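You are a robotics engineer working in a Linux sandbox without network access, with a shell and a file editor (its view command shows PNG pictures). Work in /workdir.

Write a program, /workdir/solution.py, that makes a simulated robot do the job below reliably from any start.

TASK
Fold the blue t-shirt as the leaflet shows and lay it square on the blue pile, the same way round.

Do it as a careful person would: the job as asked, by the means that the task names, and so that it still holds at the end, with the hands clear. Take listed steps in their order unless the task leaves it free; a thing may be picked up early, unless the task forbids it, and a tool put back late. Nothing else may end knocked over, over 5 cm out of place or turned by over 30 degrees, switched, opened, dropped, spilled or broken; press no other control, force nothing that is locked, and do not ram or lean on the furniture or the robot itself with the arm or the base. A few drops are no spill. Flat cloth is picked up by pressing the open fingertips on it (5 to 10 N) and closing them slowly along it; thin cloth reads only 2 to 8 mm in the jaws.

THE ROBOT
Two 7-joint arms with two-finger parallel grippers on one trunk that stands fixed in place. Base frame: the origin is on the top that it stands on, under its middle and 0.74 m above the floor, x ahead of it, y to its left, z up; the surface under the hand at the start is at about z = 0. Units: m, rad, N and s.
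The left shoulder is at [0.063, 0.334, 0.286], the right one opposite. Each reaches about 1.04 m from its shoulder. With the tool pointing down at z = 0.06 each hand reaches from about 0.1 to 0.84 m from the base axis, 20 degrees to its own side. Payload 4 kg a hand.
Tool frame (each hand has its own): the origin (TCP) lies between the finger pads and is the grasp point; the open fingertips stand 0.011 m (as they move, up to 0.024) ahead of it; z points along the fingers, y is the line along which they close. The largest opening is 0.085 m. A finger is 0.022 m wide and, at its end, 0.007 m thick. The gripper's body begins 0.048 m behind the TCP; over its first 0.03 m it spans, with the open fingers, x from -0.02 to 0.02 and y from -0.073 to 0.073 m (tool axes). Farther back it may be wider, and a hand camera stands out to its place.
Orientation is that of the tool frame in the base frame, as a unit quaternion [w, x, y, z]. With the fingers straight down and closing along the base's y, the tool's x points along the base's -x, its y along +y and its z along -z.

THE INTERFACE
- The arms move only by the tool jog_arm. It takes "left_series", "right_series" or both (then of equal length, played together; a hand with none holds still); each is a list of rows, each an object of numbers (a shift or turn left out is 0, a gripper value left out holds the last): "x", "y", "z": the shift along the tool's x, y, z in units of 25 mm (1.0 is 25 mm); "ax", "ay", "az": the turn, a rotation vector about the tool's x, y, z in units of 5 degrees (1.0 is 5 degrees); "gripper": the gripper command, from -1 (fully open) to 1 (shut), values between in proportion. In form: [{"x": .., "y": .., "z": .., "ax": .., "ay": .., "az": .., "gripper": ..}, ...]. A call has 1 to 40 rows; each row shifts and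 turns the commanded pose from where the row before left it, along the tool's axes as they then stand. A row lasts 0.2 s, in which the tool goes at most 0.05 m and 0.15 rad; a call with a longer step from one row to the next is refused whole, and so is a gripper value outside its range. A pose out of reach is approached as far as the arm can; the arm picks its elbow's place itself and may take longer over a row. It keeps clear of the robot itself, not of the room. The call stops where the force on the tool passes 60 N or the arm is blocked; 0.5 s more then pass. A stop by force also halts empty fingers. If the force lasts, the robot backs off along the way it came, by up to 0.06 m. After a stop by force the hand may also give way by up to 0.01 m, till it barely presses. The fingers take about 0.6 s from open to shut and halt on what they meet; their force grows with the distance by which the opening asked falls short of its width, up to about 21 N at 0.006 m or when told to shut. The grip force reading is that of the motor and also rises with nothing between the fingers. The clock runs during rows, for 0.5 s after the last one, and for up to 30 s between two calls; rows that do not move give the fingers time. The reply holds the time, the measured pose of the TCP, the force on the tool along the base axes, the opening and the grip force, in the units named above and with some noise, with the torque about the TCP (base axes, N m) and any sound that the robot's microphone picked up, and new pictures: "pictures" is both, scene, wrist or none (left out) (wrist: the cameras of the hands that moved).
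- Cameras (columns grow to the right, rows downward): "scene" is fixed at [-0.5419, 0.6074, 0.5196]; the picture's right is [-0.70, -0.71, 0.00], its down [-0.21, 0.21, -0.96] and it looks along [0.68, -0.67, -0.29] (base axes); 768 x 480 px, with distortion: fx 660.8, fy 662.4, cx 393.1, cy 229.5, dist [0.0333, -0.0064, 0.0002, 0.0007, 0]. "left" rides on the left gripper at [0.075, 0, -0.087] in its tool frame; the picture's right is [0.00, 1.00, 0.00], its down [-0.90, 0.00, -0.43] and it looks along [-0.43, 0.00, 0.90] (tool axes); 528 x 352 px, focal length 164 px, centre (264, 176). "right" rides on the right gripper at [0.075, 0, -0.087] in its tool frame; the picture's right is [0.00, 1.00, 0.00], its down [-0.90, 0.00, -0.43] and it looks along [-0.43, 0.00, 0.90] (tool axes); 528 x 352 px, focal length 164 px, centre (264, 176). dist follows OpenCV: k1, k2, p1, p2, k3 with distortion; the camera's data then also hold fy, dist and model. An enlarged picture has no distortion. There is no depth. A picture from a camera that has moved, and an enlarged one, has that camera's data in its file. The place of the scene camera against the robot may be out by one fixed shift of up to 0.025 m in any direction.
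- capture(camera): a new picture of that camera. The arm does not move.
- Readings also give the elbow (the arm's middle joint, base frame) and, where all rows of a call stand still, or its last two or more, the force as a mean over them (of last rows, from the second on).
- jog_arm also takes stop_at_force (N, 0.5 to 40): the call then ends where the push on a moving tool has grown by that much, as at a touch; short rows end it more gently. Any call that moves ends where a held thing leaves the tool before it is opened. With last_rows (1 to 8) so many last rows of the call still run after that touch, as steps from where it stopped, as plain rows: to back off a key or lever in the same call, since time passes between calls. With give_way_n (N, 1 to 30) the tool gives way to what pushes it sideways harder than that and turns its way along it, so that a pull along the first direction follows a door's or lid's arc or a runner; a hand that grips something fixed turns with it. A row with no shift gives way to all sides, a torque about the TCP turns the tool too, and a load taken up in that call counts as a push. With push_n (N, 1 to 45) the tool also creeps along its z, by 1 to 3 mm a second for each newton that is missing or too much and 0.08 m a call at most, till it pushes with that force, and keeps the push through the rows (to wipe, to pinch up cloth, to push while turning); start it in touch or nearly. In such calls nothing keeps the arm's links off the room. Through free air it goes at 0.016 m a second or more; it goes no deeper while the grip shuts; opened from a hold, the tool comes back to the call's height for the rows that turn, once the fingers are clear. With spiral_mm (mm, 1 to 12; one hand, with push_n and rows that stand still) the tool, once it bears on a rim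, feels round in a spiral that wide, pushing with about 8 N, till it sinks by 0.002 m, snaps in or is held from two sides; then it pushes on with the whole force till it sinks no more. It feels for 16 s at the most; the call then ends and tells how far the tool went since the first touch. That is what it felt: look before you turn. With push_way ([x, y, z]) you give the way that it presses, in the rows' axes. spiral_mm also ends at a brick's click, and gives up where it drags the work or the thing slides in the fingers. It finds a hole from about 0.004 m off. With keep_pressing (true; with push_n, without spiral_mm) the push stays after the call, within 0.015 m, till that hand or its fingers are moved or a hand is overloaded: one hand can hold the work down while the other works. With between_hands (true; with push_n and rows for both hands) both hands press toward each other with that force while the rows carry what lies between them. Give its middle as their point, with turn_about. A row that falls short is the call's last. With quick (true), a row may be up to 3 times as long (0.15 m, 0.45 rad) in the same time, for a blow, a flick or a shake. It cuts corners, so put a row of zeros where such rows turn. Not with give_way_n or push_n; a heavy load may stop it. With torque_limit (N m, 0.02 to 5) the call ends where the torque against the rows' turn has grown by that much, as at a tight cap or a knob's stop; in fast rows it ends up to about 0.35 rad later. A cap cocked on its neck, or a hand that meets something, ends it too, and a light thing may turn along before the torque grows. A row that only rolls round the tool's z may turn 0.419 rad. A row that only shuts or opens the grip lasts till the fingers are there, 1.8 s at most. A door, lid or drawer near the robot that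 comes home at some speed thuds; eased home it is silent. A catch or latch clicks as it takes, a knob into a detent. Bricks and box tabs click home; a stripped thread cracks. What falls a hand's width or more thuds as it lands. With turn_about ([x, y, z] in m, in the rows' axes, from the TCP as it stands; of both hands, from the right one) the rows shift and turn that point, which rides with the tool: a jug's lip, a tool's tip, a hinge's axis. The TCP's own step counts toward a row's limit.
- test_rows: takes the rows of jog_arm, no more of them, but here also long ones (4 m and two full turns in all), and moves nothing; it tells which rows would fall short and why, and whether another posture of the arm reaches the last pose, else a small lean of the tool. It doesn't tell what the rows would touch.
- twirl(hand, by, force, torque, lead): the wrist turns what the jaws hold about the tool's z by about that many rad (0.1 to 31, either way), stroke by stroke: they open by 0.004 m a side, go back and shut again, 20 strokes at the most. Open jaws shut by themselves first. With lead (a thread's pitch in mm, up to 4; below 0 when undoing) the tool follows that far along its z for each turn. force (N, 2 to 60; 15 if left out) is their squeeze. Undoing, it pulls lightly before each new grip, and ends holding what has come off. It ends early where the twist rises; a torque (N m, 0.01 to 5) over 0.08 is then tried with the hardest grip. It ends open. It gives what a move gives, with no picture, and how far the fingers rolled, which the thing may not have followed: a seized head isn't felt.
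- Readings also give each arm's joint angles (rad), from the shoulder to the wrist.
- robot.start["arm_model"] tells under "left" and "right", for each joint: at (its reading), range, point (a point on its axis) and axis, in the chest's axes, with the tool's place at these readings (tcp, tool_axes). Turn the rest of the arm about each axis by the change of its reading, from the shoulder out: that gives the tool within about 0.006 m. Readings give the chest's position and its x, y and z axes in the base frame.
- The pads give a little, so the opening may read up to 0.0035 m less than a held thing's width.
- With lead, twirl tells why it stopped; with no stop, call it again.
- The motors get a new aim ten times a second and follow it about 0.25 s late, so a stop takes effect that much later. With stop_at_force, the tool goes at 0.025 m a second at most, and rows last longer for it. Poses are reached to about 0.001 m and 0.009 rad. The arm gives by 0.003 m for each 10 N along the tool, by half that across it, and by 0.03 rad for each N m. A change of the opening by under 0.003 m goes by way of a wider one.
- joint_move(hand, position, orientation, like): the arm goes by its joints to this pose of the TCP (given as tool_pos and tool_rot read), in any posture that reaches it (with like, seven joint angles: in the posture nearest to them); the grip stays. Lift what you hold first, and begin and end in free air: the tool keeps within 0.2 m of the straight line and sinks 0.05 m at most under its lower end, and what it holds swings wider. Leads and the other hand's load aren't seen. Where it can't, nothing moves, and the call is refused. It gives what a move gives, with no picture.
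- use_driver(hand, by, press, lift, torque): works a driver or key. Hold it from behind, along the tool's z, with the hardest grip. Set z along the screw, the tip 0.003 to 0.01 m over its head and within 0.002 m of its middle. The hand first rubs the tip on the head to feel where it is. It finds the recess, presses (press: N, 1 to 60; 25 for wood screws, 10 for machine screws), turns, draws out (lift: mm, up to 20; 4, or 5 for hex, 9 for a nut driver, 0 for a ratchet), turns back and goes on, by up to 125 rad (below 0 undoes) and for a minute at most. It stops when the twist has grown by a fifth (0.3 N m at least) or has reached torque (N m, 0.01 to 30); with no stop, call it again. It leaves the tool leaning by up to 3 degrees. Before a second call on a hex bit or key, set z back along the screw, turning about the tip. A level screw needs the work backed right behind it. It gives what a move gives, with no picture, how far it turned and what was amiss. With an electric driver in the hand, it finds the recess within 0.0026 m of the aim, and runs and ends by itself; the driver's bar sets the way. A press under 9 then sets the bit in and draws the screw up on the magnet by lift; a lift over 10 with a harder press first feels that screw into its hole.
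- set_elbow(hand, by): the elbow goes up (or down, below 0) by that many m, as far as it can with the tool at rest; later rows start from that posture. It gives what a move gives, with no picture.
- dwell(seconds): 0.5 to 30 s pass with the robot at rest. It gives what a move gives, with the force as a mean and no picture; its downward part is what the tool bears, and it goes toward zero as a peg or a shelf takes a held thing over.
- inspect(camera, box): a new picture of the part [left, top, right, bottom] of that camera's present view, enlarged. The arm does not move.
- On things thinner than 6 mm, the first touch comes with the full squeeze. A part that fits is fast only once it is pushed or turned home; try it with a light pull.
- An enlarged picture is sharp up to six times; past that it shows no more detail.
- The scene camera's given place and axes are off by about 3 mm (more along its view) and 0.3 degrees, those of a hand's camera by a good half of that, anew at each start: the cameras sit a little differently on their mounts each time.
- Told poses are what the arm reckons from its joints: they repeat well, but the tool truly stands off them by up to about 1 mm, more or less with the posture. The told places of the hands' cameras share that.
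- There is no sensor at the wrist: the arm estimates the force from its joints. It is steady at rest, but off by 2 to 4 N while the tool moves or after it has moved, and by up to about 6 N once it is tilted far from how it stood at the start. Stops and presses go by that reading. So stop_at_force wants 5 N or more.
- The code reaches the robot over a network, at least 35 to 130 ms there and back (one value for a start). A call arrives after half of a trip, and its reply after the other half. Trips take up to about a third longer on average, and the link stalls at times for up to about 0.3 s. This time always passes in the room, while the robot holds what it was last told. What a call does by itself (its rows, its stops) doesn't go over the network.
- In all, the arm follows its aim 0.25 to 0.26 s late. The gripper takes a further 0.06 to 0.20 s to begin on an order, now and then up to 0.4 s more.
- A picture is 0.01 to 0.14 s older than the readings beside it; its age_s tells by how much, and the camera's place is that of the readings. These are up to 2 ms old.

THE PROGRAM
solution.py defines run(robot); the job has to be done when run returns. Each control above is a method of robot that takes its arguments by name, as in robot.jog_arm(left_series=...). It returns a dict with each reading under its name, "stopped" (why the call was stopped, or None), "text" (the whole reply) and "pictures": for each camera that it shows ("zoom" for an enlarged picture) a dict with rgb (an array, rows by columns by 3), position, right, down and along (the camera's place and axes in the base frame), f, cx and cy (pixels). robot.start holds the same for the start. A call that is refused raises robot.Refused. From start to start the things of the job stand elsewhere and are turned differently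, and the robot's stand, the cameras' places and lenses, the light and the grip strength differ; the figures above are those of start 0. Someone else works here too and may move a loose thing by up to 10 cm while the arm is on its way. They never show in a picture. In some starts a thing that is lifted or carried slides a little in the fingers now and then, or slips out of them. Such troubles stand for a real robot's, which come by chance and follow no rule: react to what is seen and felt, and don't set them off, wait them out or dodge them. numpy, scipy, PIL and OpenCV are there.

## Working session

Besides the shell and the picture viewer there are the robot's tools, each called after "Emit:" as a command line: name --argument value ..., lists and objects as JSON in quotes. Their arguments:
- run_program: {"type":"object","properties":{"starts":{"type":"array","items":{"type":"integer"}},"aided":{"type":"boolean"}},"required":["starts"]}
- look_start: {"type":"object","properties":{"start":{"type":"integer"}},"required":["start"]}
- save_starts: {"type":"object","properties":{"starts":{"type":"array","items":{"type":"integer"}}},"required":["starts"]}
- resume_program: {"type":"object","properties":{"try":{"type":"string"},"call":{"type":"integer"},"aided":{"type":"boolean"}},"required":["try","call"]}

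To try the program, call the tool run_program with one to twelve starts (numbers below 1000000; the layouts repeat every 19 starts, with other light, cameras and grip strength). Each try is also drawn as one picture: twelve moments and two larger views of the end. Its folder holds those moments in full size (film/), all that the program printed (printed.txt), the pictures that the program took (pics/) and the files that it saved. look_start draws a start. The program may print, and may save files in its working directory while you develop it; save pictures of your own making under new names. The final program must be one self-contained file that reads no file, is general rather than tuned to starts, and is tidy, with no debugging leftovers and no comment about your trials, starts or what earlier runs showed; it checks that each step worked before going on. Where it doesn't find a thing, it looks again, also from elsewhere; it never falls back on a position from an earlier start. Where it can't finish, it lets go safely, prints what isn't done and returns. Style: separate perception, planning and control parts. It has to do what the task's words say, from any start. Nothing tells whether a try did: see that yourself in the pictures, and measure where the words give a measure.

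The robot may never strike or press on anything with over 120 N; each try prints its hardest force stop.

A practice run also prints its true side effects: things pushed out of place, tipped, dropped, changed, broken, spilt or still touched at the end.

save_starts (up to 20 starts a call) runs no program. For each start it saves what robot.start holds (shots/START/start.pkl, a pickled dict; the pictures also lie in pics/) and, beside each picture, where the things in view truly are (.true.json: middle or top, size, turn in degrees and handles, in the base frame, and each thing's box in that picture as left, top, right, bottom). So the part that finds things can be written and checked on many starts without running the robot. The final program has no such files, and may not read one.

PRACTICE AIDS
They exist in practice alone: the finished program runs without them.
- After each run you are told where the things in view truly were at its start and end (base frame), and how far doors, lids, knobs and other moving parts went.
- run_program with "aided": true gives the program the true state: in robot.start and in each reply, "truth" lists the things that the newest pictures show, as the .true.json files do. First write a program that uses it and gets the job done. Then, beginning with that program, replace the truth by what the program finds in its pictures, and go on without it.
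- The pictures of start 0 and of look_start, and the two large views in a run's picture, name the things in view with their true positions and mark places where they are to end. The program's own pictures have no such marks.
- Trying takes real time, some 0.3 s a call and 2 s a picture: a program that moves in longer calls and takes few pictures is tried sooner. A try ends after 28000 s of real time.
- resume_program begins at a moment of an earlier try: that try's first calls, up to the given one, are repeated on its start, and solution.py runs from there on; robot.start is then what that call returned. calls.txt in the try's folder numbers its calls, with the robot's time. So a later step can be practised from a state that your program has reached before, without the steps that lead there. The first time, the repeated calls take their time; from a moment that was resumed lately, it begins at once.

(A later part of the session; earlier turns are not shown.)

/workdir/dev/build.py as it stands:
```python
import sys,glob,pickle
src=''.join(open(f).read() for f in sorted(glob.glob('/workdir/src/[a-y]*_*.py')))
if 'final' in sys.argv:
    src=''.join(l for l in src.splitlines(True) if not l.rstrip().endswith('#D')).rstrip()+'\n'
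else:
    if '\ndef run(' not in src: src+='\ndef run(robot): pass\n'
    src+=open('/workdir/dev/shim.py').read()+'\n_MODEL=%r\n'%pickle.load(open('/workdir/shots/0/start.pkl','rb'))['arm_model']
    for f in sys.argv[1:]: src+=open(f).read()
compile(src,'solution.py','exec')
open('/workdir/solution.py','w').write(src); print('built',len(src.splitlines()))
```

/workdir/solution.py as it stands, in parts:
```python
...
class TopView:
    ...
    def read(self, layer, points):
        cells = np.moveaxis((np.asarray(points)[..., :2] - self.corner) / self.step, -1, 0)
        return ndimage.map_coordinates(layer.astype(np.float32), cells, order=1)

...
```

```bash
cd /workdir && cat src/f_job.py && cat src/e_control.py
```

```text
# ======================================================================================================================
# The job
# ======================================================================================================================

ROUNDS, LAYS = 7, 10
# No new round is begun after so many seconds.
PATIENCE = 1900
# Further views for what is not found at once: the hand, and the lean of its wrist in degrees.
GLANCES = (('right', (-25, 0)), ('left', (-25, 0)), ('right', (0, 25)), ('left', (0, -25)))


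class Job:
    def __init__(self, robot):
        self.body = Body(robot)
        self.room, self.planner, self.handler = self.body.room, self.body.planner, Handler(self.body)
        self.place = self.stage = self.cloth = self.collar_angle = self.packet = None
        self.left_at, self.on_pile = (), False
        self.leniency = 1.

    # Looking

    def survey(self):
        """Finds the leaflet, the walls and the pile, and chooses where to fold."""
        body, room = self.body, self.room
        pictures = [body.robot.start['pictures'][hand] for hand in HANDS]
        body.play({hand: [(raised(position, .4), rotation), (REST[hand][0], rotation)]
                   for hand, (position, rotation) in body.aims.items()}, .2)
        body.rest()
        pictures += [body.picture(hand) for hand in HANDS]
        glances = list(GLANCES)
        while True:
            room.leaflet = find_leaflet(pictures)
            sightings = [(picture, pile) for picture in pictures if (pile := find_pile(picture))]
            if room.leaflet and sightings:
                break
            if not glances:
                raise Trouble('the leaflet or the pile is nowhere to be seen')
            pictures.append(self.glance(*glances.pop(0)))
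        room.pile, room.walls = sightings[-1][1], find_walls(pictures, room.leaflet)
        picture = self.over_pile()
        if pile := find_pile(picture):
            room.pile = find_pile(picture, pile_height(sightings + [(picture, pile)]) + .003) or pile
        self.place = choose_place(self.planner)
        keep('room', pics=pictures + [picture], state=(room.walls, *[(f.origin, f.angle) for f in (room.leaflet, room.pile.frame, self.place)], room.pile.size, room.pile.top))  #D

    def glance(self, hand, lean):
        """A picture from a resting hand, taken with its wrist leant over by so many degrees."""
        position, rotation = self.body.aims[hand]
        self.body.play({hand: [(position - .05 * UP, turn(raised(left_of(np.array(lean) * DEG), 0.)) @ rotation)]})
        picture = self.body.picture(hand)
        self.body.play({hand: [(position, rotation)]})
        return picture

    def over_pile(self):
        """A picture of the pile from straight above."""
        middle = self.room.pile.frame.origin
        outward = unit(middle - self.body.arms['right'].shoulder[:2])
        over = raised(middle - .06 * outward, .33), tool_frame(bearing(outward))
        self.body.travel(self.body.reaching(dict(REST, right=over)))
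        return self.body.close_up('right', raised(middle, self.room.pile.top), .19)

    def find_on_table(self):
        """Tells whether the shirt is found on the table, with the left hand's camera or else with the right one's."""
        self.body.rest()
        for hand in HANDS:
            if cloth := find_cloth(self.body.picture(hand), self.room):
                picture = self.body.close_up(hand, raised(cloth.middle, 0.), length(cloth.outline - cloth.middle).max() + .01)
                keep('look', pic=picture)  #D
                self.cloth = find_cloth(picture, self.room) or cloth
                return True
        return False

    def look(self):
        if self.find_on_table():
            return
        for glance in GLANCES:
            if cloth := find_cloth(self.glance(*glance), self.room):
                self.cloth = cloth
                return
        raise Trouble('the shirt is nowhere to be seen')

    def see(self, folded=()):
        shirt = find_shirt(self.cloth, folded, self.collar_angle)
        self.collar_angle = shirt.frame.angle
        return shirt

    def attempt(self, make_plan):
        """Plans a stroke on the table and plays it; anew, after another look, if the hands miss the cloth."""
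        for tries_left in (3, 2, 1, 0):
            try:
                plan = self.handler.perform(make_plan(), self.cloth)
                self.collar_angle = plan.stroke.collar_angle(plan.settings, self.collar_angle)
                self.left_at = [plan.poses[hand][-3][0][:2] for hand in plan.pinches]
                return plan.stroke
            except Missed:
                log('MISSED', _tb.format_exc().splitlines()[-1])  #D
                if not tries_left:
                    raise
                self.handler.let_go()
                self.look()

    # The leaflet's steps

    def spread(self):
        """Lays the shirt out again and again till it lies flat, face down, in its place.

        A lay by the hem opens the top and the sleeves. One by the shoulders lets the front and the back fall into line.
        """
        def lay():
            return (plan_lay(self.planner, self.see(), self.stage, self.place, by_shoulders)
                    or plan_shake(self.planner, self.cloth, self.stage, self.left_at))

        hem_lays = 0
        for lays in itertools.count():
            shirt = self.see()
            body, top = np.array(shirt.unevenness()) / (self.leniency + .12 * max(lays - 4, 0))
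            turned, shifted = wrap(shirt.frame.angle - self.place.angle), length(shirt.frame.origin - self.place.origin)
            log('SHIRT', 'hem' * bool(shirt.hem_shows), 'up' * bool(shirt.face_up), 'area %.3f' % self.cloth.area, shifted, round(turned / DEG), np.round(shirt.faults, 1))  #D
            if hem_lays and not shirt.face_up and max(body, top, abs(turned) / (9 * DEG), shifted / .035) < 1:
                return
            if lays == LAYS:
                raise Trouble('the shirt will not lie flat')
            by_shoulders = not shirt.face_up and hem_lays > (0 if body > 1 else 1)
            hem_lays = hem_lays + 1 if isinstance(self.attempt(lay), HemLay) else 0
            self.look()

    def fold_side(self, side, folded):
        """Folds in a side with its sleeve, and then whatever still sticks out there."""
        def fold():
            shirt = self.see(folded)
            return self.planner.plan(side_fold(shirt.frame, shirt.length, side, self.cloth.edge))

        def outermost():
            local = self.see(folded + (side,)).frame.local(self.cloth.outline)
            return local[np.argmax(side * local[:, 1] - half_width(np.maximum(local[:, 0], .15)))]

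        def tuck_in():
            return self.planner.plan(tuck(self.see(folded + (side,)).frame, *outermost()))

        for make_plan in (fold, tuck_in, tuck_in):
            self.attempt(make_plan)
            self.look()
            log('SIDE', outermost())  #D
            s, w = outermost()
            if side * w < half_width(max(s, .15)) + .015 * self.leniency:
                return
        raise Trouble('a side sticks out')

    def fold_hem(self):
        def fold():
            shirt = self.see((1, -1))
            surplus = np.array([shirt.width(s, half_width(s)) - 2 * half_width(s) for s in np.linspace(.03, .37, 5)])
            log('STRIP', shirt.length, surplus)  #D
            if max(np.abs(surplus + .008).max(), SHIRT_LENGTH - shirt.length) > .028 * self.leniency:
                raise Trouble('the sides are not folded straight')
            return self.planner.plan(hem_fold(shirt.frame, shirt.length, self.cloth.edge))

        self.attempt(fold)
        self.look()

    def turn_over(self):
        def lay():
            self.packet = Pile(*box_round(self.cloth.outline, self.collar_angle), 0.)
            unfilled = 1 - self.cloth.area / self.packet.size.prod()
            log('PACKET', self.packet.size, 'unfilled', unfilled)  #D
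            if max(np.abs(self.packet.size - self.room.pile.size - .014).max() / .024, unfilled / .15) > self.leniency:
                raise Trouble('the folded shirt is not square')
            return self.planner.plan(TurnOver(self.packet, self.room.pile, self.cloth.edge))

        self.find_pile_again()
        self.attempt(lay)

    def find_pile_again(self):
        """Looks whether the pile still is where it was, and follows it if not."""
        for _ in range(3):
            old = self.room.pile
            pile = find_pile(self.over_pile(), old.top) or find_pile(self.body.picture('right'), old.top)
            if pile:
                self.room.pile = pile
                log('PILE', old.frame.local(pile.frame.origin), wrap(pile.frame.angle - old.frame.angle) / DEG, pile.size)  #D
                if length(pile.frame.origin - old.frame.origin) < .02:
                    return
        raise Trouble('the pile is nowhere to be seen')

    def square_up(self):
        """Looks at the shirt on the pile and draws it into line if need be."""
        pile = self.room.pile
        for tries_left in (3, 2, 1, 0):
            frame, jutting = self.look_on_pile()
            off = max(length(frame.origin - pile.frame.origin) / .013, abs(wrap(frame.angle - pile.frame.angle)) / (7 * DEG))
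            stroke = square_up(frame, self.packet, pile)
            if off < 1 or not stroke or not tries_left:
                break
            self.try_on_pile(stroke)
        if off > 1.7 or jutting > .028:
            raise Trouble('it does not lie square')

    def take_back(self):
        """Brings a shirt that lies badly on the pile back to the table."""
        if not any(self.try_on_pile(take_back(self.look_on_pile()[0], self.room.pile, place))
                   for place in (self.stage, self.place) * 2):
            raise Trouble('it cannot be taken off again')
        self.on_pile = False

    def look_on_pile(self):
        picture = self.over_pile()
        keep('final', pics=[picture, self.body.picture('scene')])  #D
        return find_on_pile(picture, self.room.pile, self.packet) or (self.room.pile.frame, math.inf)

    def try_on_pile(self, stroke):
        """Tells whether the hands got hold of the shirt on the pile for a stroke."""
        try:
            self.handler.perform(self.planner.plan(stroke))
        except Missed:
            log('MISSED', _tb.format_exc().splitlines()[-1])  #D
            self.handler.let_go()
            return False
        return True

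    def fold(self):
        self.look()
        self.stage = self.stage or choose_stage(self.planner, self.cloth, self.place)
        self.spread()
        self.fold_side(1, ())
        self.fold_side(-1, (1,))
        self.fold_hem()
        self.turn_over()
        self.on_pile = True
        self.square_up()

    def do(self):
        """Takes the leaflet's steps; where one goes wrong, it begins again with the first."""
        self.survey()
        for rounds_left in reversed(range(ROUNDS)):
            try:
                if self.on_pile:
                    self.take_back()
                return self.fold()
            except Trouble:
                log('TROUBLE', _tb.format_exc().splitlines()[-1])  #D
                if not rounds_left or self.body.reading['clock'] > PATIENCE:
                    raise
                self.handler.let_go()
                self.leniency, self.collar_angle = self.leniency + .08, None
                if self.packet:
                    self.on_pile = not self.find_on_table() or self.cloth.area < .02


def run(robot):
    job = Job(robot)
    _S['job'] = job  #D
    try:
        job.do()
        print('The shirt lies folded on the pile.')
        log('DONE')  #D
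    except (Trouble, robot.Refused) as trouble:
        undone = 'lies on the pile, but not neatly' if job.on_pile else 'is not folded and laid on the pile'
        print(f'Not finished: the shirt {undone} ({trouble}).')
        log('FAILED', trouble)  #D
        with contextlib.suppress(Trouble, robot.Refused):
            job.handler.let_go()
    with contextlib.suppress(Trouble, robot.Refused):
        job.body.rest()
# ======================================================================================================================
# Control
# ======================================================================================================================

WIDEST = .085
ROW_TIME, ROW_SHIFT, ROW_TURN = .2, .025, 5 * DEG


class Trouble(Exception):
    """A step did not work as it should."""


class Missed(Trouble):
    """The hands did not get hold of the cloth, or had to put it back."""


class NoWay(Missed):
    """The empty hands cannot get to where they should."""


def tip_ahead(gap):
    """How far the fingertips stand ahead of the TCP; they swing back on their links as they open."""
    return TIP - .05715 * (.9947 - math.sqrt(1 - (gap / .1143 - .103) ** 2))


class Body:
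    """The robot's arms, fingers and cameras."""

    def __init__(self, robot):
        self.robot, self.reading = robot, robot.start
        self.arms = {hand: Arm(robot.start['arm_model'][hand], robot.start['chest position'], robot.start['chest axes'])
                     for hand in HANDS}
        self.room = Room()
        self.planner = Planner(self.arms, self.room)
        self.aims = {hand: self.pose(hand) for hand in HANDS}
        self.gaps = {hand: self.gap(hand) for hand in HANDS}
        self.mounts = {hand: self.mount(hand, robot.start['pictures'][hand]) for hand in HANDS}

    @property
    def fell_short(self):
        return 'out of reach' in self.reading['text']

    def pose(self, hand):
        quaternion = np.roll(self.reading[hand + '_tool_rot'], -1)
        return np.array(self.reading[hand + '_tool_pos']), Rotation.from_quat(quaternion).as_matrix()

    def gap(self, hand):
        return self.reading[hand + '_finger_gap']

    def postures(self):
        return {hand: np.array(self.reading[hand + '_joint angles']) for hand in HANDS}

    def picture(self, hand, box=None):
        reply = self.robot.capture(camera=hand) if box is None else self.robot.inspect(camera=hand, box=box)
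        return next(iter(reply['pictures'].values()))

    def close_up(self, hand, point, reach):
        """An enlarged picture of what lies within about `reach` of a point."""
        mount, (position, rotation) = self.mounts[hand], self.pose(hand)
        camera = dict(mount, **{name: rotation @ mount[name] for name in ('right', 'down', 'along')},
                      position=position + rotation @ mount['position'])
        pixels = project(camera, point + reach * raised(heading(np.arange(12) * 30 * DEG), 0.))
        whole = np.array(mount['rgb'].shape[1::-1])
        size = whole * min((np.ptp(pixels, axis=0) / whole).max(), 1)
        corner = np.clip((pixels.min(0) + pixels.max(0) - size) / 2, 0, whole - size)
        return self.picture(hand, np.r_[corner, corner + size].astype(int).tolist())

    def mount(self, hand, picture):
        """A picture's camera data in the axes of its hand."""
        position, rotation = self.pose(hand)
        return dict(picture, **{name: picture[name] @ rotation for name in ('right', 'down', 'along')},
                    position=(picture['position'] - position) @ rotation)

    def play(self, paths, speed=.15, gaps=None):
        """Moves the hands together through lists of poses, and their fingers through like lists of `gaps`.

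        Tells how many of the poses are behind them: they halt early where one falls short or loses its hold.
        """
        rows = {hand: [] for hand in paths}
        for number, poses in enumerate(zip(*paths.values())):
            legs = [(position - self.aims[hand][0], Rotation.from_matrix(self.aims[hand][1].T @ rotation).as_rotvec())
                    for hand, (position, rotation) in zip(paths, poses)]
            count = max(math.ceil(max(length(shift) / (speed * ROW_TIME), length(spin) / .14, 1)) for shift, spin in legs)
            for hand, pose, (shift, spin) in zip(paths, poses, legs):
                gap = gaps[hand][number] if gaps else self.gaps[hand]
                for k, opening in enumerate(np.linspace(self.gaps[hand], gap, count + 1)[1:]):
                    axes = self.aims[hand][1] @ turn(spin * k / count)
                    step = np.r_[shift @ axes / ROW_SHIFT, spin / ROW_TURN] / count
                    rows[hand].append(dict(zip(('x', 'y', 'z', 'ax', 'ay', 'az'), step.tolist())))
                    if gap != self.gaps[hand]:
                        rows[hand][-1]['gripper'] = float(np.clip(1 - 2 * opening / WIDEST, -1, 1))
                self.aims[hand], self.gaps[hand] = pose, gap
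        for first in range(0, max(map(len, rows.values())), 40):
            self.jog({hand: rows[hand][first:first + 40] for hand in rows})
            if self.reading['stopped'] or self.fell_short:
                self.aims.update({hand: self.pose(hand) for hand in rows})
                self.check()
                return 1 + int(np.argmin(sum(length([position for position, _ in path] - self.aims[hand][0])
                                             for hand, path in paths.items())))
        return max(map(len, paths.values()))

    def jog(self, rows):
        try:
            self.reading = self.robot.jog_arm(**{hand + '_series': series for hand, series in rows.items()})
        except self.robot.Refused as refusal:
            self.reading = self.robot.dwell(seconds=.5)
            self.aims = {hand: self.pose(hand) for hand in HANDS}
            self.gaps = {hand: self.gap(hand) for hand in HANDS}
            raise Trouble(str(refusal)) from refusal

    def check(self):
        """A move that has ended early for a lost hold is left to the caller; any other stop is trouble."""
        if self.reading['stopped'] and 'left the tool' not in self.reading['stopped']:
            raise Trouble(self.reading['stopped'])

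    def set_fingers(self, gaps):
        self.play({hand: [self.aims[hand]] for hand in gaps}, gaps={hand: [gap] for hand, gap in gaps.items()})

    def joint_move(self, hand, posture):
        """Tells whether the robot took the arm to this posture."""
        position, rotation = self.arms[hand].pose(posture)
        try:
            self.reading = self.robot.joint_move(hand=hand, position=position.tolist(), like=posture.tolist(),
                                                 orientation=np.roll(Rotation.from_matrix(rotation).as_quat(), 1).tolist())
        except self.robot.Refused:
            return False
        self.aims[hand] = self.pose(hand)
        self.check()
        return True

    def swing(self, hand, posture):
        """Takes an arm to a posture by its joints. Where the robot will not do that so near to itself, the arm is jogged."""
        way = np.linspace(self.postures()[hand], posture, 17)[1:]
        while len(way):
            counts = {math.ceil(share * len(way)) for share in (1, .75, .5)}
            done = next((count for count in sorted(counts, reverse=True) if self.joint_move(hand, way[count - 1])), 0)
            if not done:
                done, path = 4, {hand: [self.arms[hand].pose(q) for q in way[:4]]}
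                if not self.planner.is_free(self.postures(), path):
                    raise NoWay(f'the {hand} arm has no free way')
                self.play(path)
            way = way[done:]

    def route(self, goals):
        postures, resting, random = self.postures(), self.reaching(REST), np.random.default_rng(0)
        for hand, arm in self.arms.items():
            if (length(arm.spheres(goals[hand]) - arm.spheres(postures[hand])) - STRAY).max() < .01:
                goals = dict(goals, **{hand: postures[hand]})
        for effort in ((60, .03), (100, .025), (120, .016), (200, .012), (300, .012)):
            maps = [Roadmap(self.arms[hand], self.room, np.array([postures[hand], goals[hand], resting[hand]]), *effort, random)
                    for hand in HANDS]
            if route := find_route(maps):
                return route
        raise NoWay('the arms have no free way')

    def travel(self, goals):
        """Takes the empty hands to postures, one arm at a time."""
        route = self.route(goals)
        log('travel', [hand[0] for hand, _ in route])  #D
        for hand, posture in route:
            if np.abs(posture - self.postures()[hand]).max() > .01:
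                self.swing(hand, posture)

    def reaching(self, poses):
        return {hand: self.arms[hand].posture(position[None], rotation[None], np.zeros(1))[0]
                for hand, (position, rotation) in poses.items()}

    def rest(self):
        self.travel(self.reaching(REST))
        if min(self.gaps.values()) < .08:
            self.set_fingers(dict.fromkeys(HANDS, WIDEST))


class Handler:
    """Plays planned strokes."""

    def __init__(self, body):
        self.body, self.planner = body, body.planner
        self.misses, self.looked_again = 0, False

    def perform(self, plan, cloth=None):
        """Plays a plan and gives it as it was played. Where it cannot be finished, the cloth goes back the way it came."""
        if not plan or not plan.safe:
            raise NoWay('the arms have no room for the next move')
        log('PLAN', type(plan.stroke).__name__, 'cost %.1f strain %.2f' % (plan.cost, plan.strain), plan.mode, plan.settings, [[round(math.degrees(math.acos(-plan.poses[h][i][1][2, 2]))) for i in (1, len(plan.poses[h]) // 2, -2)] for h in HANDS])  #D
        try:
            self.body.travel({hand: plan.postures[hand][0] for hand in HANDS})
            self.take_hold(plan, cloth)
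        except NoWay:
            self.planner.shun(plan)
            raise
        stroke, at, last = plan.stroke, 1, len(plan.poses['left']) - 3
        if stroke.widest:
            at = self.follow(plan, at, Lay.RISE + Lay.CARRY)
            if at == Lay.RISE + Lay.CARRY:
                plan = self.stretch(plan, at)
        at = self.follow(plan, at, last, not stroke.rough)
        if at < last and (stroke.rough or self.holds(plan)):
            plan = self.planner.refit(plan, at, self.body.postures())
            log('REFIT', at, round(plan.price))  #D
            at = self.follow(plan, at, last, not stroke.rough) if plan.safe else at
        keep('held', pics=[self.body.picture(hand) for hand in plan.pinches])  #D
        if at < last:
            slipped = not self.holds(plan)
            if not slipped:
                self.planner.shun(plan)
            self.release(plan, self.follow(plan, at, 1), 0)
            raise Missed('the cloth has slipped from the fingers' if slipped else 'an arm cannot follow its way')
        self.release(plan, last, last + 2)
        self.planner.shunned.clear()
        return plan

    def take_hold(self, plan, cloth):
        """Pinches as planned, after a last look from close by at the edges of `cloth`, and lifts a little to feel the hold.

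        After a miss the fingers press harder and reach further in.
        """
        body, deeper = self.body, .006 * min(self.misses, 2)
        shifts = dict.fromkeys(plan.pinches, 0.)
        widths = {hand: pinch.gap + deeper for hand, pinch in plan.pinches.items()}

        def pose(hand, back, gap):
            position, rotation = plan.poses[hand][1]
            offset = raised((shifts[hand] + deeper - gap / 2) * plan.pinches[hand].inward, tip_ahead(gap) - TIP - deeper / 6)
            return position + offset - back * rotation[:, 2], rotation

        def come_down(*backs):
            body.play({hand: [pose(hand, back, width) for back in backs] for hand, width in widths.items()}, .2,
                      {hand: [width] * len(backs) for hand, width in widths.items()})
            if body.fell_short:
                raise NoWay('a hand cannot get down to the cloth')

        come_down(.055)
        for hand, pinch in plan.pinches.items():
            keep('hover', pic=body.picture(hand), point=pinch.held, inward=pinch.inward, gap=pinch.gap)  #D
            shift = edge_shift(body.picture(hand), cloth, pinch.edge, pinch.inward) if cloth else 0.
            if shift is None and not self.looked_again:
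                self.looked_again = True
                raise Missed('the shirt has moved')
            shifts[hand] = shift or 0.
        self.looked_again = False
        come_down(.03, .012, .004, 0)
        count = int((min(widths.values()) - .007) / .0034)
        sweeps = {hand: np.linspace(width, .007, count + 1)[1:] for hand, width in widths.items()}
        body.play({hand: [pose(hand, 0, gap) for gap in sweep] for hand, sweep in sweeps.items()}, gaps=sweeps)
        lifts = .0003, .0006, .001, .004, .014
        body.play({hand: [pose(hand, lift, .007) for lift in lifts] for hand in widths},
                  gaps=dict.fromkeys(widths, [0.] * len(lifts)))
        log('GRIP', np.array([body.gap(hand) for hand in widths]))  #D
        enough = max(.0012, plan.stroke.full_hold * (self.misses < 2))
        self.misses = self.misses + 1 if min(map(body.gap, widths)) < enough else 0
        if self.misses:
            body.play({hand: [pose(hand, .004, .007)] for hand in widths})
            raise Missed('a pinch has not caught the cloth')

    def holds(self, plan):
        return min(map(self.body.gap, plan.pinches)) > .0007

    def follow(self, plan, at, goal, holding=False):
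        """Goes through a plan's poses in short legs, each checked from the postures that the arms have truly taken.

        Gives the number of the pose at which the hands end.
        """
        body, way, halts = self.body, 1 if goal > at else -1, 0
        while at != goal and halts < 3 and (self.holds(plan) or not holding):
            paths = {hand: [plan.poses[hand][k] for k in range(at + way, goal + way, way)[:8]] for hand in plan.pinches}
            log('dev', *[np.abs(body.postures()[h] - plan.postures[h][at]).max() for h in HANDS])  #D
            if not self.planner.is_free(body.postures(), paths):
                log('REPOSTURE')  #D
                for hand in paths:
                    if length(body.aims[hand][0] - plan.poses[hand][at][0]) < .04:
                        body.joint_move(hand, plan.postures[hand][at])
                if not self.planner.is_free(body.postures(), paths):
                    break
            at += way * body.play(paths, plan.stroke.speed)
            lag = max(length(body.pose(hand)[0] - plan.poses[hand][at][0]) for hand in paths)
            halts = halts + 1 if body.fell_short and lag > .015 else 0
        return at

    def stretch(self, plan, at):
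        """The plan with the hands as far apart as the hanging cloth and the room allow."""
        span = self.feel_span(plan)
        for plan.stroke.span in np.unique(np.linspace(span, min(span, plan.stroke.span), 4))[::-1]:
            fresh = self.planner.refit(plan, at, self.body.postures())
            if fresh.price < plan.price + 40:
                break
        return fresh

    def feel_span(self, plan):
        """Moves the hands apart till the cloth pulls on them. Gives the span at which it is just taut."""
        body, pulls = self.body, []
        while True:
            tips = [body.aims[hand][0] + TIP * body.aims[hand][1][:, 2] for hand in HANDS]
            span, line = length(tips[0] - tips[1]), unit(tips[0] - tips[1])
            step = min(.022, plan.stroke.widest - span)
            paths = {hand: [(body.aims[hand][0] + sign * step / 2 * line, body.aims[hand][1])]
                     for hand, sign in zip(HANDS, (1, -1))}
            if step < .003 or len(pulls) > 20 or not self.holds(plan) or not self.planner.is_free(body.postures(), paths):
                return span
            body.play(paths)
            pulls.append(np.subtract(body.reading['right_wrist_force'], body.reading['left_wrist_force']) @ line / 2)
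            log('pull', span + step, pulls[-1])  #D
            if pulls[-1] > min(min(pulls), 2.) + 3.:
                return span + step - .028

    def release(self, plan, at, goal):
        self.body.set_fingers(dict.fromkeys(plan.pinches, plan.stroke.opening))
        if self.follow(plan, at, goal) != goal:
            self.let_go()

    def let_go(self):
        """Opens the fingers and draws back any hand that is down at the work."""
        body = self.body
        body.set_fingers(dict.fromkeys(HANDS, .04))
        for hand, (position, rotation) in list(body.aims.items()):
            paths = [{hand: [(position + shift, rotation)]} for shift in (-.08 * rotation[:, 2], .08 * UP, .04 * UP)]
            paths = [path for path in paths if position[2] < .16 and self.planner.is_free(body.postures(), path)]
            if paths:
                body.play(paths[0])
```

```bash
cd /workdir && python dev/build.py && python -c "import ast;ast.parse(open('solution.py').read())" && tail -5 solution.py
```

```text
built 1991
    try: (experiment if 'experiment' in globals() else _run)(robot)
    except Exception: log('CRASH', ' ~ '.join(l.strip() for l in _tb.format_exc().splitlines() if '^^' not in l)[-450:])
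    log('END')

_MODEL={'left': {'at': [0.68365, 0.5236, -0.03107, 0.97023, 0.01466, 1.64759, 2.43212], 'range': [[-3.05433, 3.05433], [-2.19911, 2.19911], [-3.05433, 3.05433], [0.03491, 2.53073], [-3.05433, 3.05433], [-2.04204, 2.04204], [-3.05433, 3.05433]], 'point': [[0.06, 0.33, -0.1283], [0.0634, 0.3342, 0.0], [0.149, 0.2727, 0.1822], [0.2263, 0.2014, 0.3645], [0.3799, 0.0612, 0.3807], [0.4599, -0.0077, 0.3889], [0.4597, -0.008, 0.2214]], 'axis': [[0.0, 0.0, -1.0], [0.6316, 0.7753, 0.0], [0.3876, -0.3158, 0.8661], [0.6522, 0.7579, -0.0156], [0.7565, -0.6495, 0.0771], [0.6515, 0.7587, -0.001], [-0.0003, -0.001, -1.0]], 'slides': [False, False, False, False, False, False, False], 'tcp': [0.4597, -0.0082, 0.0794], 'tool_axes': [[-1.0, 0.0, 0.0003], [0.0, 1.0, -0.001], [-0.0003, -0.001, -1.0]]}, 'right': {'at': [-0.39706, 0.43354, 0.35797, 1.46468, -0.15603, 1.2713, -2.37051], 'range': [[-3.05433, 3.05433], [-2.19911, 2.19911], [-3.05433, 3.05433], [0.03491, 2.53073], [-3.05433, 3.05433], [-2.04204, 2.04204], [-3.05433, 3.05433]], 'point': [[0.06, -0.33, -0.1283], [0.0579, -0.335, 0.0], [0.137, -0.375, 0.191], [0.2226, -0.4045, 0.3809], [0.3697, -0.5384, 0.3185], [0.4425, -0.6088, 0.2872], [0.4427, -0.6085, 0.1197]], 'axis': [[0.0, 0.0, 1.0], [0.3867, 0.9222, 0.0], [-0.3874, 0.1624, -0.9075], [0.6554, 0.7408, -0.1472], [-0.6857, 0.6653, 0.2952], [0.6966, 0.7174, 0.0012], [-0.0008, -0.001, 1.0]], 'slides': [False, False, False, False, False, False, False], 'tcp': [0.4429, -0.6083, -0.0223], 'tool_axes': [[-1.0, -0.0004, -0.0008], [-0.0004, 1.0, 0.001], [0.0008, 0.001, -1.0]]}}
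```

Emit:
run_program --starts '[115,116,117,119,120,121,123,124,127,128,129,131]' --aided true

```text
start 115: the program ran to its end; ended at 540 s after 202 calls; force stops 0; side effects: none; picture: runs/037_start115/film.png
truly, at the start (base frame, m): blue t-shirt middle [0.19, -0.152, 0.026], its own corners (two of the hem, then the upper outer ends) [[0.204, -0.139, 0.001], [0.137, -0.144, 0.001], [0.095, -0.148, 0.005], [0.285, -0.125, 0.001]], the middle of its top edge [0.087, -0.102, 0.001], 24% lying open; folded blue t-shirt middle [0.406, -0.399, 0.052], turned -58.0 degrees; folded blue t-shirt middle [0.42, -0.4, 0.031], turned -57.0 degrees; folded blue t-shirt middle [0.41, -0.397, 0.01], turned -60.0 degrees; leaflet middle [0.637, -0.228, 0.133], turned -44.0 degrees
truly, at the end (base frame, m): blue t-shirt middle [0.397, -0.411, 0.074], its own corners (two of the hem, then the upper outer ends) [[0.452, -0.309, 0.072], [0.508, -0.405, 0.074], [0.455, -0.39, 0.07], [0.394, -0.386, 0.077]], the middle of its top edge [0.484, -0.345, 0.065], 28% lying open; folded blue t-shirt middle [0.405, -0.399, 0.052], turned -58.0 degrees; folded blue t-shirt middle [0.419, -0.4, 0.031], turned -56.0 degrees
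The shirt lies folded on the pile.

start 116: the program ran to its end; ended at 670 s after 280 calls; force stops 0; side effects: none; picture: runs/037_start116/film.png
truly, at the start (base frame, m): blue t-shirt middle [0.146, -0.177, 0.026], its own corners (two of the hem, then the upper outer ends) [[0.162, -0.167, 0.001], [0.096, -0.158, 0.001], [0.054, -0.154, 0.005], [0.244, -0.169, 0.001]], the middle of its top edge [0.054, -0.107, 0.001], 24% lying open; folded blue t-shirt middle [0.424, -0.446, 0.052], turned -66.0 degrees; folded blue t-shirt middle [0.433, -0.445, 0.031], turned -65.0 degrees; folded blue t-shirt middle [0.424, -0.442, 0.01], turned -67.0 degrees; leaflet middle [0.709, -0.317, 0.133], turned -43.0 degrees
truly, at the end (base frame, m): blue t-shirt middle [0.426, -0.464, 0.076], its own corners (two of the hem, then the upper outer ends) [[0.479, -0.372, 0.073], [0.544, -0.48, 0.069], [0.522, -0.5, 0.077], [0.471, -0.427, 0.073]], the middle of its top edge [0.519, -0.406, 0.064], 28% lying open; folded blue t-shirt middle [0.429, -0.465, 0.052], turned -61.0 degrees; folded blue t-shirt middle [0.435, -0.451, 0.031], turned -64.0 degrees
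The shirt lies folded on the pile.

start 117: the program ran to its end; ended at 524 s after 223 calls; force stops 0; side effects: none; picture: runs/037_start117/film.png
truly, at the start (base frame, m): blue t-shirt middle [0.137, -0.124, 0.026], its own corners (two of the hem, then the upper outer ends) [[0.153, -0.133, 0.001], [0.128, -0.071, 0.001], [0.111, -0.033, 0.005], [0.192, -0.206, 0.001]], the middle of its top edge [0.153, -0.01, 0.001], 24% lying open; leaflet middle [0.447, -0.425, 0.133], turned -97.0 degrees; folded blue t-shirt middle [0.061, -0.564, 0.052], turned -99.0 degrees; folded blue t-shirt middle [0.071, -0.574, 0.031], turned -98.0 degrees
truly, at the end (base frame, m): blue t-shirt middle [0.058, -0.569, 0.076], its own corners (two of the hem, then the upper outer ends) [[0.155, -0.535, 0.071], [0.163, -0.628, 0.07], [0.088, -0.632, 0.073], [0.098, -0.583, 0.067]], the middle of its top edge [0.165, -0.59, 0.065], 28% lying open; leaflet middle [0.447, -0.425, 0.133], turned -97.0 degrees
The shirt lies folded on the pile.

start 119: the program ran to its end; ended at 383 s after 152 calls; force stops 0; side effects: none; picture: runs/037_start119/film.png
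truly, at the start (base frame, m): blue t-shirt middle [0.215, -0.159, 0.026], its own corners (two of the hem, then the upper outer ends) [[0.23, -0.148, 0.001], [0.164, -0.141, 0.001], [0.122, -0.138, 0.005], [0.313, -0.149, 0.001]], the middle of its top edge [0.122, -0.091, 0.001], 24% lying open; folded blue t-shirt middle [0.399, -0.437, 0.052], turned -44.0 degrees; folded blue t-shirt middle [0.408, -0.428, 0.031], turned -43.0 degrees; folded blue t-shirt middle [0.4, -0.431, 0.01], turned -45.0 degrees; leaflet middle [0.679, -0.307, 0.133], turned -35.0 degrees
truly, at the end (base frame, m): blue t-shirt middle [0.392, -0.444, 0.075], its own corners (two of the hem, then the upper outer ends) [[0.421, -0.357, 0.069], [0.504, -0.417, 0.067], [0.479, -0.427, 0.072], [0.38, -0.387, 0.076]], the middle of its top edge [0.46, -0.347, 0.064], 28% lying open; folded blue t-shirt middle [0.399, -0.437, 0.052], turned -44.0 degrees; folded blue t-shirt middle [0.408, -0.428, 0.031], turned -43.0 degrees
The shirt lies folded on the pile.

start 120: the program ran to its end; ended at 375 s after 152 calls; force stops 0; side effects: none; picture: runs/037_start120/film.png
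truly, at the start (base frame, m): blue t-shirt middle [0.198, -0.113, 0.026], its own corners (two of the hem, then the upper outer ends) [[0.216, -0.109, 0.001], [0.158, -0.077, 0.001], [0.12, -0.058, 0.005], [0.292, -0.142, 0.001]], the middle of its top edge [0.138, -0.014, 0.001], 24% lying open; folded blue t-shirt middle [0.418, -0.469, 0.052], turned -18.0 degrees; folded blue t-shirt middle [0.426, -0.464, 0.031], turned -17.0 degrees; folded blue t-shirt middle [0.419, -0.468, 0.01], turned -19.0 degrees; leaflet middle [0.717, -0.339, 0.133], turned -43.0 degrees
truly, at the end (base frame, m): blue t-shirt middle [0.415, -0.488, 0.076], its own corners (two of the hem, then the upper outer ends) [[0.396, -0.389, 0.068], [0.48, -0.401, 0.07], [0.507, -0.453, 0.073], [0.372, -0.451, 0.077]], the middle of its top edge [0.44, -0.376, 0.064], 27% lying open; folded blue t-shirt middle [0.418, -0.47, 0.052], turned -18.0 degrees; folded blue t-shirt middle [0.426, -0.464, 0.031], turned -17.0 degrees; folded blue t-shirt middle [0.419, -0.468, 0.01], turned -19.0 degrees
The shirt lies folded on the pile.

start 121: the program ran to its end; ended at 440 s after 177 calls; force stops 0; side effects: none; picture: runs/037_start121/film.png
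truly, at the start (base frame, m): blue t-shirt middle [0.242, -0.038, 0.026], its own corners (two of the hem, then the upper outer ends) [[0.26, -0.043, 0.001], [0.22, 0.011, 0.001], [0.195, 0.044, 0.005], [0.315, -0.105, 0.001]], the middle of its top edge [0.23, 0.076, 0.001], 24% lying open; leaflet middle [0.466, -0.44, 0.133], turned -97.0 degrees; folded blue t-shirt middle [0.132, -0.539, 0.052], turned -75.0 degrees; folded blue t-shirt middle [0.143, -0.536, 0.031], turned -74.0 degrees; folded blue t-shirt middle [0.136, -0.53, 0.01], turned -76.0 degrees
truly, at the end (base frame, m): blue t-shirt middle [0.119, -0.546, 0.075], its own corners (two of the hem, then the upper outer ends) [[0.192, -0.482, 0.069], [0.241, -0.569, 0.071], [0.203, -0.569, 0.076], [0.104, -0.497, 0.076]], the middle of its top edge [0.218, -0.502, 0.064], 27% lying open; leaflet middle [0.466, -0.44, 0.133], turned -97.0 degrees; folded blue t-shirt middle [0.132, -0.539, 0.052], turned -75.0 degrees
The shirt lies folded on the pile.

start 123: the program ran to its end; ended at 390 s after 151 calls; force stops 0; side effects: none; picture: runs/037_start123/film.png
truly, at the start (base frame, m): blue t-shirt middle [0.121, -0.162, 0.026], its own corners (two of the hem, then the upper outer ends) [[0.137, -0.152, 0.001], [0.071, -0.144, 0.001], [0.029, -0.139, 0.005], [0.22, -0.154, 0.001]], the middle of its top edge [0.029, -0.092, 0.001], 24% lying open; folded blue t-shirt middle [0.455, -0.523, 0.052], turned -60.0 degrees; folded blue t-shirt middle [0.467, -0.524, 0.031], turned -58.0 degrees; folded blue t-shirt middle [0.458, -0.521, 0.01], turned -61.0 degrees; leaflet middle [0.597, -0.17, 0.133], turned -36.0 degrees
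truly, at the end (base frame, m): blue t-shirt middle [0.444, -0.532, 0.076], its own corners (two of the hem, then the upper outer ends) [[0.491, -0.425, 0.064], [0.559, -0.527, 0.072], [0.505, -0.579, 0.08], [0.457, -0.487, 0.067]], the middle of its top edge [0.533, -0.465, 0.064], 28% lying open; folded blue t-shirt middle [0.455, -0.523, 0.052], turned -60.0 degrees; folded blue t-shirt middle [0.467, -0.524, 0.031], turned -58.0 degrees
The shirt lies folded on the pile.

start 124: the program ran to its end; ended at 697 s after 275 calls; force stops 0; side effects: none; picture: runs/037_start124/film.png
truly, at the start (base frame, m): blue t-shirt middle [0.145, -0.066, 0.026], its own corners (two of the hem, then the upper outer ends) [[0.164, -0.065, 0.001], [0.11, -0.026, 0.001], [0.075, -0.002, 0.005], [0.235, -0.106, 0.001]], the middle of its top edge [0.098, 0.039, 0.001], 24% lying open; leaflet middle [0.422, -0.421, 0.133], turned -74.0 degrees; folded blue t-shirt middle [0.079, -0.586, 0.052], turned -108.0 degrees; folded blue t-shirt middle [0.087, -0.594, 0.031], turned -107.0 degrees; folded blue t-shirt middle [0.083, -0.585, 0.01], turned -109.0 degrees
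truly, at the end (base frame, m): blue t-shirt middle [0.072, -0.579, 0.076], its own corners (two of the hem, then the upper outer ends) [[0.161, -0.557, 0.073], [0.148, -0.669, 0.073], [0.1, -0.664, 0.075], [0.122, -0.527, 0.08]], the middle of its top edge [0.18, -0.608, 0.064], 28% lying open; leaflet middle [0.422, -0.421, 0.133], turned -74.0 degrees
The shirt lies folded on the pile.

start 127: the program ran to its end; ended at 627 s after 277 calls; force stops 0; side effects: shirt is still touched; picture: runs/037_start127/film.png
truly, at the start (base frame, m): blue t-shirt middle [0.18, -0.106, 0.026], its own corners (two of the hem, then the upper outer ends) [[0.196, -0.097, 0.001], [0.13, -0.087, 0.001], [0.088, -0.081, 0.005], [0.278, -0.101, 0.001]], the middle of its top edge [0.09, -0.034, 0.001], 24% lying open; leaflet middle [0.677, -0.238, 0.133], turned -49.0 degrees; folded blue t-shirt middle [0.452, -0.47, 0.052], turned -33.0 degrees; folded blue t-shirt middle [0.457, -0.458, 0.031], turned -32.0 degrees; folded blue t-shirt middle [0.449, -0.46, 0.01], turned -35.0 degrees
truly, at the end (base frame, m): blue t-shirt middle [0.192, 0.103, 0.294], its own corners (two of the hem, then the upper outer ends) [[0.354, 0.181, 0.219], [0.354, 0.186, 0.423], [0.011, 0.021, 0.462], [0.202, 0.069, 0.053]], the middle of its top edge [0.063, 0.027, 0.223], 19% lying open

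start 128: the program ran to its end; ended at 577 s after 237 calls; force stops 0; side effects: shirt is still touched; picture: runs/037_start128/film.png
truly, at the start (base frame, m): blue t-shirt middle [0.206, -0.12, 0.026], its own corners (two of the hem, then the upper outer ends) [[0.223, -0.112, 0.001], [0.158, -0.097, 0.001], [0.117, -0.088, 0.005], [0.305, -0.124, 0.001]], the middle of its top edge [0.123, -0.041, 0.001], 24% lying open; folded blue t-shirt middle [0.439, -0.519, 0.052], turned -30.0 degrees; folded blue t-shirt middle [0.445, -0.509, 0.031], turned -28.0 degrees; folded blue t-shirt middle [0.436, -0.51, 0.01], turned -31.0 degrees; leaflet middle [0.613, -0.256, 0.133], turned -44.0 degrees
truly, at the end (base frame, m): blue t-shirt middle [0.423, -0.547, 0.055], its own corners (two of the hem, then the upper outer ends) [[0.424, -0.464, 0.076], [0.533, -0.493, 0.036], [0.518, -0.577, 0.022], [0.459, -0.507, 0.069]], the middle of its top edge [0.446, -0.45, 0.068], 26% lying open; folded blue t-shirt middle [0.349, -0.446, 0.052], turned -93.0 degrees; folded blue t-shirt middle [0.395, -0.479, 0.02], turned -63.0 degrees; folded blue t-shirt middle [0.437, -0.515, 0.01], turned -28.0 degrees; leaflet middle [0.613, -0.256, 0.133], turned -44.0 degrees

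start 129: the program ran to its end; ended at 394 s after 152 calls; force stops 0; side effects: none; picture: runs/037_start129/film.png
truly, at the start (base frame, m): blue t-shirt middle [0.223, -0.116, 0.026], its own corners (two of the hem, then the upper outer ends) [[0.239, -0.106, 0.001], [0.173, -0.099, 0.001], [0.131, -0.094, 0.005], [0.321, -0.108, 0.001]], the middle of its top edge [0.131, -0.047, 0.001], 24% lying open; folded blue t-shirt middle [0.391, -0.494, 0.052], turned -28.0 degrees; folded blue t-shirt middle [0.398, -0.485, 0.031], turned -27.0 degrees; folded blue t-shirt middle [0.389, -0.486, 0.01], turned -29.0 degrees; leaflet middle [0.718, -0.286, 0.133], turned -47.0 degrees
truly, at the end (base frame, m): blue t-shirt middle [0.394, -0.506, 0.077], its own corners (two of the hem, then the upper outer ends) [[0.399, -0.416, 0.073], [0.466, -0.438, 0.07], [0.469, -0.496, 0.072], [0.37, -0.458, 0.085]], the middle of its top edge [0.443, -0.396, 0.064], 27% lying open; folded blue t-shirt middle [0.395, -0.495, 0.052], turned -30.0 degrees; folded blue t-shirt middle [0.398, -0.485, 0.031], turned -27.0 degrees; folded blue t-shirt middle [0.389, -0.486, 0.01], turned -29.0 degrees
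The shirt lies folded on the pile.

start 131: the program ran to its end; ended at 372 s after 150 calls; force stops 0; side effects: none; picture: runs/037_start131/film.png
truly, at the start (base frame, m): blue t-shirt middle [0.21, -0.113, 0.026], its own corners (two of the hem, then the upper outer ends) [[0.228, -0.106, 0.001], [0.164, -0.087, 0.001], [0.123, -0.075, 0.005], [0.308, -0.122, 0.001]], the middle of its top edge [0.132, -0.029, 0.001], 24% lying open; folded blue t-shirt middle [0.363, -0.46, 0.052], turned -54.0 degrees; folded blue t-shirt middle [0.377, -0.46, 0.031], turned -53.0 degrees; folded blue t-shirt middle [0.369, -0.46, 0.01], turned -56.0 degrees; leaflet middle [0.702, -0.292, 0.133], turned -41.0 degrees
truly, at the end (base frame, m): blue t-shirt middle [0.353, -0.467, 0.076], its own corners (two of the hem, then the upper outer ends) [[0.404, -0.385, 0.072], [0.485, -0.478, 0.073], [0.445, -0.489, 0.073], [0.343, -0.382, 0.076]], the middle of its top edge [0.437, -0.392, 0.066], 29% lying open; folded blue t-shirt middle [0.363, -0.461, 0.052], turned -54.0 degrees; folded blue t-shirt middle [0.377, -0.46, 0.031], turned -53.0 degrees; folded blue t-shirt middle [0.369, -0.46, 0.01], turned -56.0 degrees
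The shirt lies folded on the pile.
```

```bash
cd /workdir; python dev/sum.py 037; cat dev/t18.py; cat dev/fin.py
```

```text
115: #2 a034 Sh(21,.04) g33 #6 hC2.2 He(37,.35) g32 #10 hR5.5 So(13,.04) g32 #14 hC10.6 He(41,.06) g24 #18 hC0.5 F(33,.50) g22 #22 SI[99,87] F(8,.03) g23 #26 SI[129,-91] ST436[6,-2,-11,-19,-15] F(23,.10) g43 #30 PA[218,193]u74 Tu(4,.02) g87 #34 ON[-8,-8]3b[[1,11],[11,20]] DONE END r4778
116: #2 a034 Sh(13,.04) g33 #6 hR5.3 He(4,.02) g22 REF #10 hS0.7 F(10,.13) g24 #14 SI[20,83] F(17,.11) g24 #18 SI[56,-87] ST433[-19,-24,-31,-38,-37] <TROU@108 the sides are not folded straight> #19 a066 Sh(69,.65) g33 #23 hR4.6 Sh(58,.52) g22 #27 hC7.8 He(33,.35) g22 REP #31 hC0.4 F(5,.10) g22 #35 SI[150,88] F(30,.29) g23 #39 SI[149,-89] ST434[-11,-9,-13,-22,-20] F(8,.03) g33 #43 PA[223,192]u95 Tu(6,.03) g88 #47 ON[2,-2]5b[[13,6],[6,7]] DONE END r5293
117: #2 a036 Sh(6,.03) g33 #6 hC9.1 He(32,.02) g24 #10 hR1.4 So(14,.16) g32 #14 hC0.3 He(36,.04) g22 #18 hC0.4 F(3,.05) g24 #22 SI[157,91] F(14,.47) g21 #26 SI[367,-108] ST434[-3,0,5,-1,3] F(38,.16) g23 REP REFIT135 #30 PA[215,205]u81 Tu(60,.19) g67 #34 ON[41,16]2b[[39,30],[-4,-1]] Dr(1,.07) g4 #37 ON[4,1]-1b[[17,19],[0,17]] DONE END r4666
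119: #2 a035 Sh(23,.07) g34 #6 hR3.4 He(5,.03) g23 #10 hC0.4 F(17,.27) g24 #14 SI[148,86] F(17,.22) g23 #18 SI[155,-89] ST437[-5,-6,-10,-18,-13] F(8,.03) g33 #22 PA[224,191]u97 Tu(5,.02) g87 #26 ON[0,3]7b[[12,14],[14,11]] DONE END r3739
120: #2 a034 Sh(17,.12) g23 #6 hR7.3 He(9,.15) g22 #10 hS0.2 F(6,.10) g24 #14 SI[331,93] F(17,.08) g24 REP #18 SI[152,-90] ST434[-6,-7,-13,-21,-25] F(10,.02) g33 #22 PA[223,180]u84 Tu(6,.03) g67 #26 ON[-8,6]3b[[2,13],[17,7]] DONE END r3335
121: #2 a034 Sh(2,.01) g44 #6 hR7.0 He(7,.12) g21 #10 hC0.4 He(5,.01) g32 #14 hR0.9 F(8,.13) g24 #18 SI[149,81] F(3,.04) g22 #22 SI[150,-91] ST435[-7,-9,-16,-24,-25] F(16,.15) g84 #26 PA[214,188]u86 Tu(19,.07) g87 #30 ON[-8,0]6b[[3,14],[19,14]] DONE END r4077
123: #2 a034 Sh(21,.08) g43 #6 hR6.5 He(48,.03) g41 #10 hL0.3 F(16,.27) g22 #14 SI[392,103] F(8,.06) g24 #18 SI[144,-87] ST430[1,-1,-7,-11,-4] F(36,.24) g43 #22 PA[219,198]u104 Tu(10,.12) g76 #26 ON[-6,4]2b[[7,15],[10,11]] DONE END r3899
124: #2 a034 Sh(11,.04) g32 #6 a102 Sh(19,.09) g33 #10 hS5.2 He(96,.40) g22 #14 hR10.0 He(51,.04) g23 #18 hR7.7 So(19,.07) g22 #22 hL0.9 He(28,.04) g33 #26 hC0.7 F(1,.01) g33 #30 SI[149,88] F(0,.00) g22 #34 SI[178,-88] ST435[-17,-10,-10,-15,-13] F(36,.23) g33 #38 PA[217,190]u79 Tu(74,.28) g86 #42 ON[2,6]1b[[6,16],[10,10]] DONE END r5284
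127: <@1 row 3: joint 6 at its end (1 is at the shoulder); short by 0> #2 a034 Sh(11,.12) g42 #6 hR7.6 He(18,.03) g20 <MISS@50 a pinch has not caught the cloth> #9 He(18,.03) g32 #13 hR10.8 So(8,.04) g24 #17 hC5.5 He(24,.19) g42 <@120 row 1: the arm would meet the other arm; short by 0.01 m and> #21 hR1.0 F(4,.06) g22 #25 SI[390,119] F(1,.06) g4 #28 SI[165,102] F(3,.03) g22 #32 SI[386,-114] ST429[4,12,10,-4,11] F(15,.20) g43 #36 PA[222,218]u148 <TROU@211 the folded shirt is not square> #37 #38 a041 Sh(7,.03) g81 <MISS@229 a pinch has not caught the cloth> #41 Sh(7,.03) g71 #45 a076 Sh(18,.08) g33 <CRAS@277 dev cap> END r5304
128: #2 a034 Sh(24,.19) g33 #6 hR7.7 He(31,.35) g22 #10 hR0.7 He(43,.11) g32 #14 hS0.4 F(3,.03) g22 #18 SI[327,93] F(8,.05) g34 #22 SI[388,-99] ST434[-4,-7,-12,-16,-14] F(21,.13) g33 #26 PA[217,193]u90 Tu(8,.05) g87 #30 ON[-18,127]-8b[[24,135],[9,9]] <TROU@175 it does not lie square> #31 #32 ON[-18,126]-7b[[24,135],[8,9]] Sh(17,.19) g40 <MISS@192 a pinch has not caught the cloth> #35 ON[-22,127]-9b[[24,135],[9,9]] Sh(8,.06) g80 <MISS@208 a pinch has not caught the cloth> #38 ON[23,125]-62b[[24,135],[9,9]] Sh(14,.16) g80 <MISS@224 a pinch has not caught the cloth> #41 ON[-35,127]4b[[24,135],[11,9]] Sh(19,.41) <CRAS@237 dev cap> END r5303
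129: <@1 row 4: joint 6 at its end (1 is at the shoulder); short by 0> #2 a034 Sh(15,.03) g35 #6 hR3.3 He(25,.09) g23 #10 hS0.6 F(9,.14) g24 #14 SI[160,91] F(17,.10) g44 #18 SI[83,-85] ST435[-3,-2,-12,-23,-24] F(8,.03) g23 #22 PA[228,183]u90 Tu(7,.06) g68 #26 ON[5,-15]1b[[12,-6],[7,16]] DONE END r3739
131: #2 a034 Sh(21,.04) g24 #6 hC3.4 He(13,.21) g24 #10 hW0.7 F(11,.22) g23 #14 SI[150,88] F(14,.16) g22 #18 SI[151,-93] ST434[1,1,-3,-14,-14] F(10,.13) g23 #22 PA[221,194]u64 Tu(5,.03) g66 #26 ON[-4,-3]1b[[3,14],[11,18]] DONE END r3820
exec(open('/workdir/dev/pl.py').read())
for f in sys.argv[1:]:
    T=pickle.load(open(f,'rb'))['truth']; t,p=T['blue t-shirt'],T['folded blue t-shirt']; F=Frame(np.array(p['centre'][:2]),(p['yaw']+90)*DEG)
    print(f[14:-10],(F.local(t['corners'])*1000).round().astype(int).tolist(),'hem',(F.local(t['own_corners'][:2])*1000).round().astype(int).tolist(),'neck',(F.local(t['neck'])*1000).round(),t['top_z'],t['lies_open'])
# top views of final pickles in the pile's true frame (collar up), with the true pile box (red) and +25 mm (green)
import sys
exec(open('/workdir/dev/pl.py').read())
ims=[]; px=int(sys.argv[1]); n=int(sys.argv[2])
for f in sys.argv[3:]:
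    d=pickle.load(open(f,'rb')); pic=d['pic'] if 'pic' in d else d['pics'][0]
    st=pickle.load(open(glob.glob(f.rsplit('/',1)[0]+'/*room.pkl')[0],'rb'))['state']; mine=Frame(*st[2])
    t=d['truth'].get('folded blue t-shirt'); F=Frame(np.array(t['centre'][:2]),(t['yaw']+90)*DEG) if t else mine
    g=np.linspace(.17,-.17,px); P=F.world(np.stack(np.meshgrid(g,g,indexing='ij'),-1))
    im=np.ascontiguousarray(sample(pic,pic['rgb'],raised(P,.075)))
    to=lambda l:np.round((.17-np.array(l)[:,::-1])/.34*(px-1)).astype(np.int32)
    sq=np.array([(1,1),(1,-1),(-1,-1),(-1,1)])
    cv2.polylines(im,[to(sq*(.1145,.0945))],True,(255,0,0),1); cv2.polylines(im,[to(sq*(.1395,.1195))],True,(0,160,0),1)
    cv2.putText(im,f.replace('runs/','').replace('.pkl','').replace('start',''),(3,14),0,.45,(255,0,0),1); ims.append(im)
    if t: print(f,'my pile',F.local(mine.origin),round(wrap(mine.angle-F.angle)/DEG,1),st[4],round(st[5],3),'top',d['truth']['blue t-shirt']['top_z'])
while len(ims)%n: ims.append(ims[0]*0)
cv2.imwrite('/workdir/pics/m.png',np.vstack([np.hstack(ims[i:i+n]) for i in range(0,len(ims),n)])[...,::-1])
```

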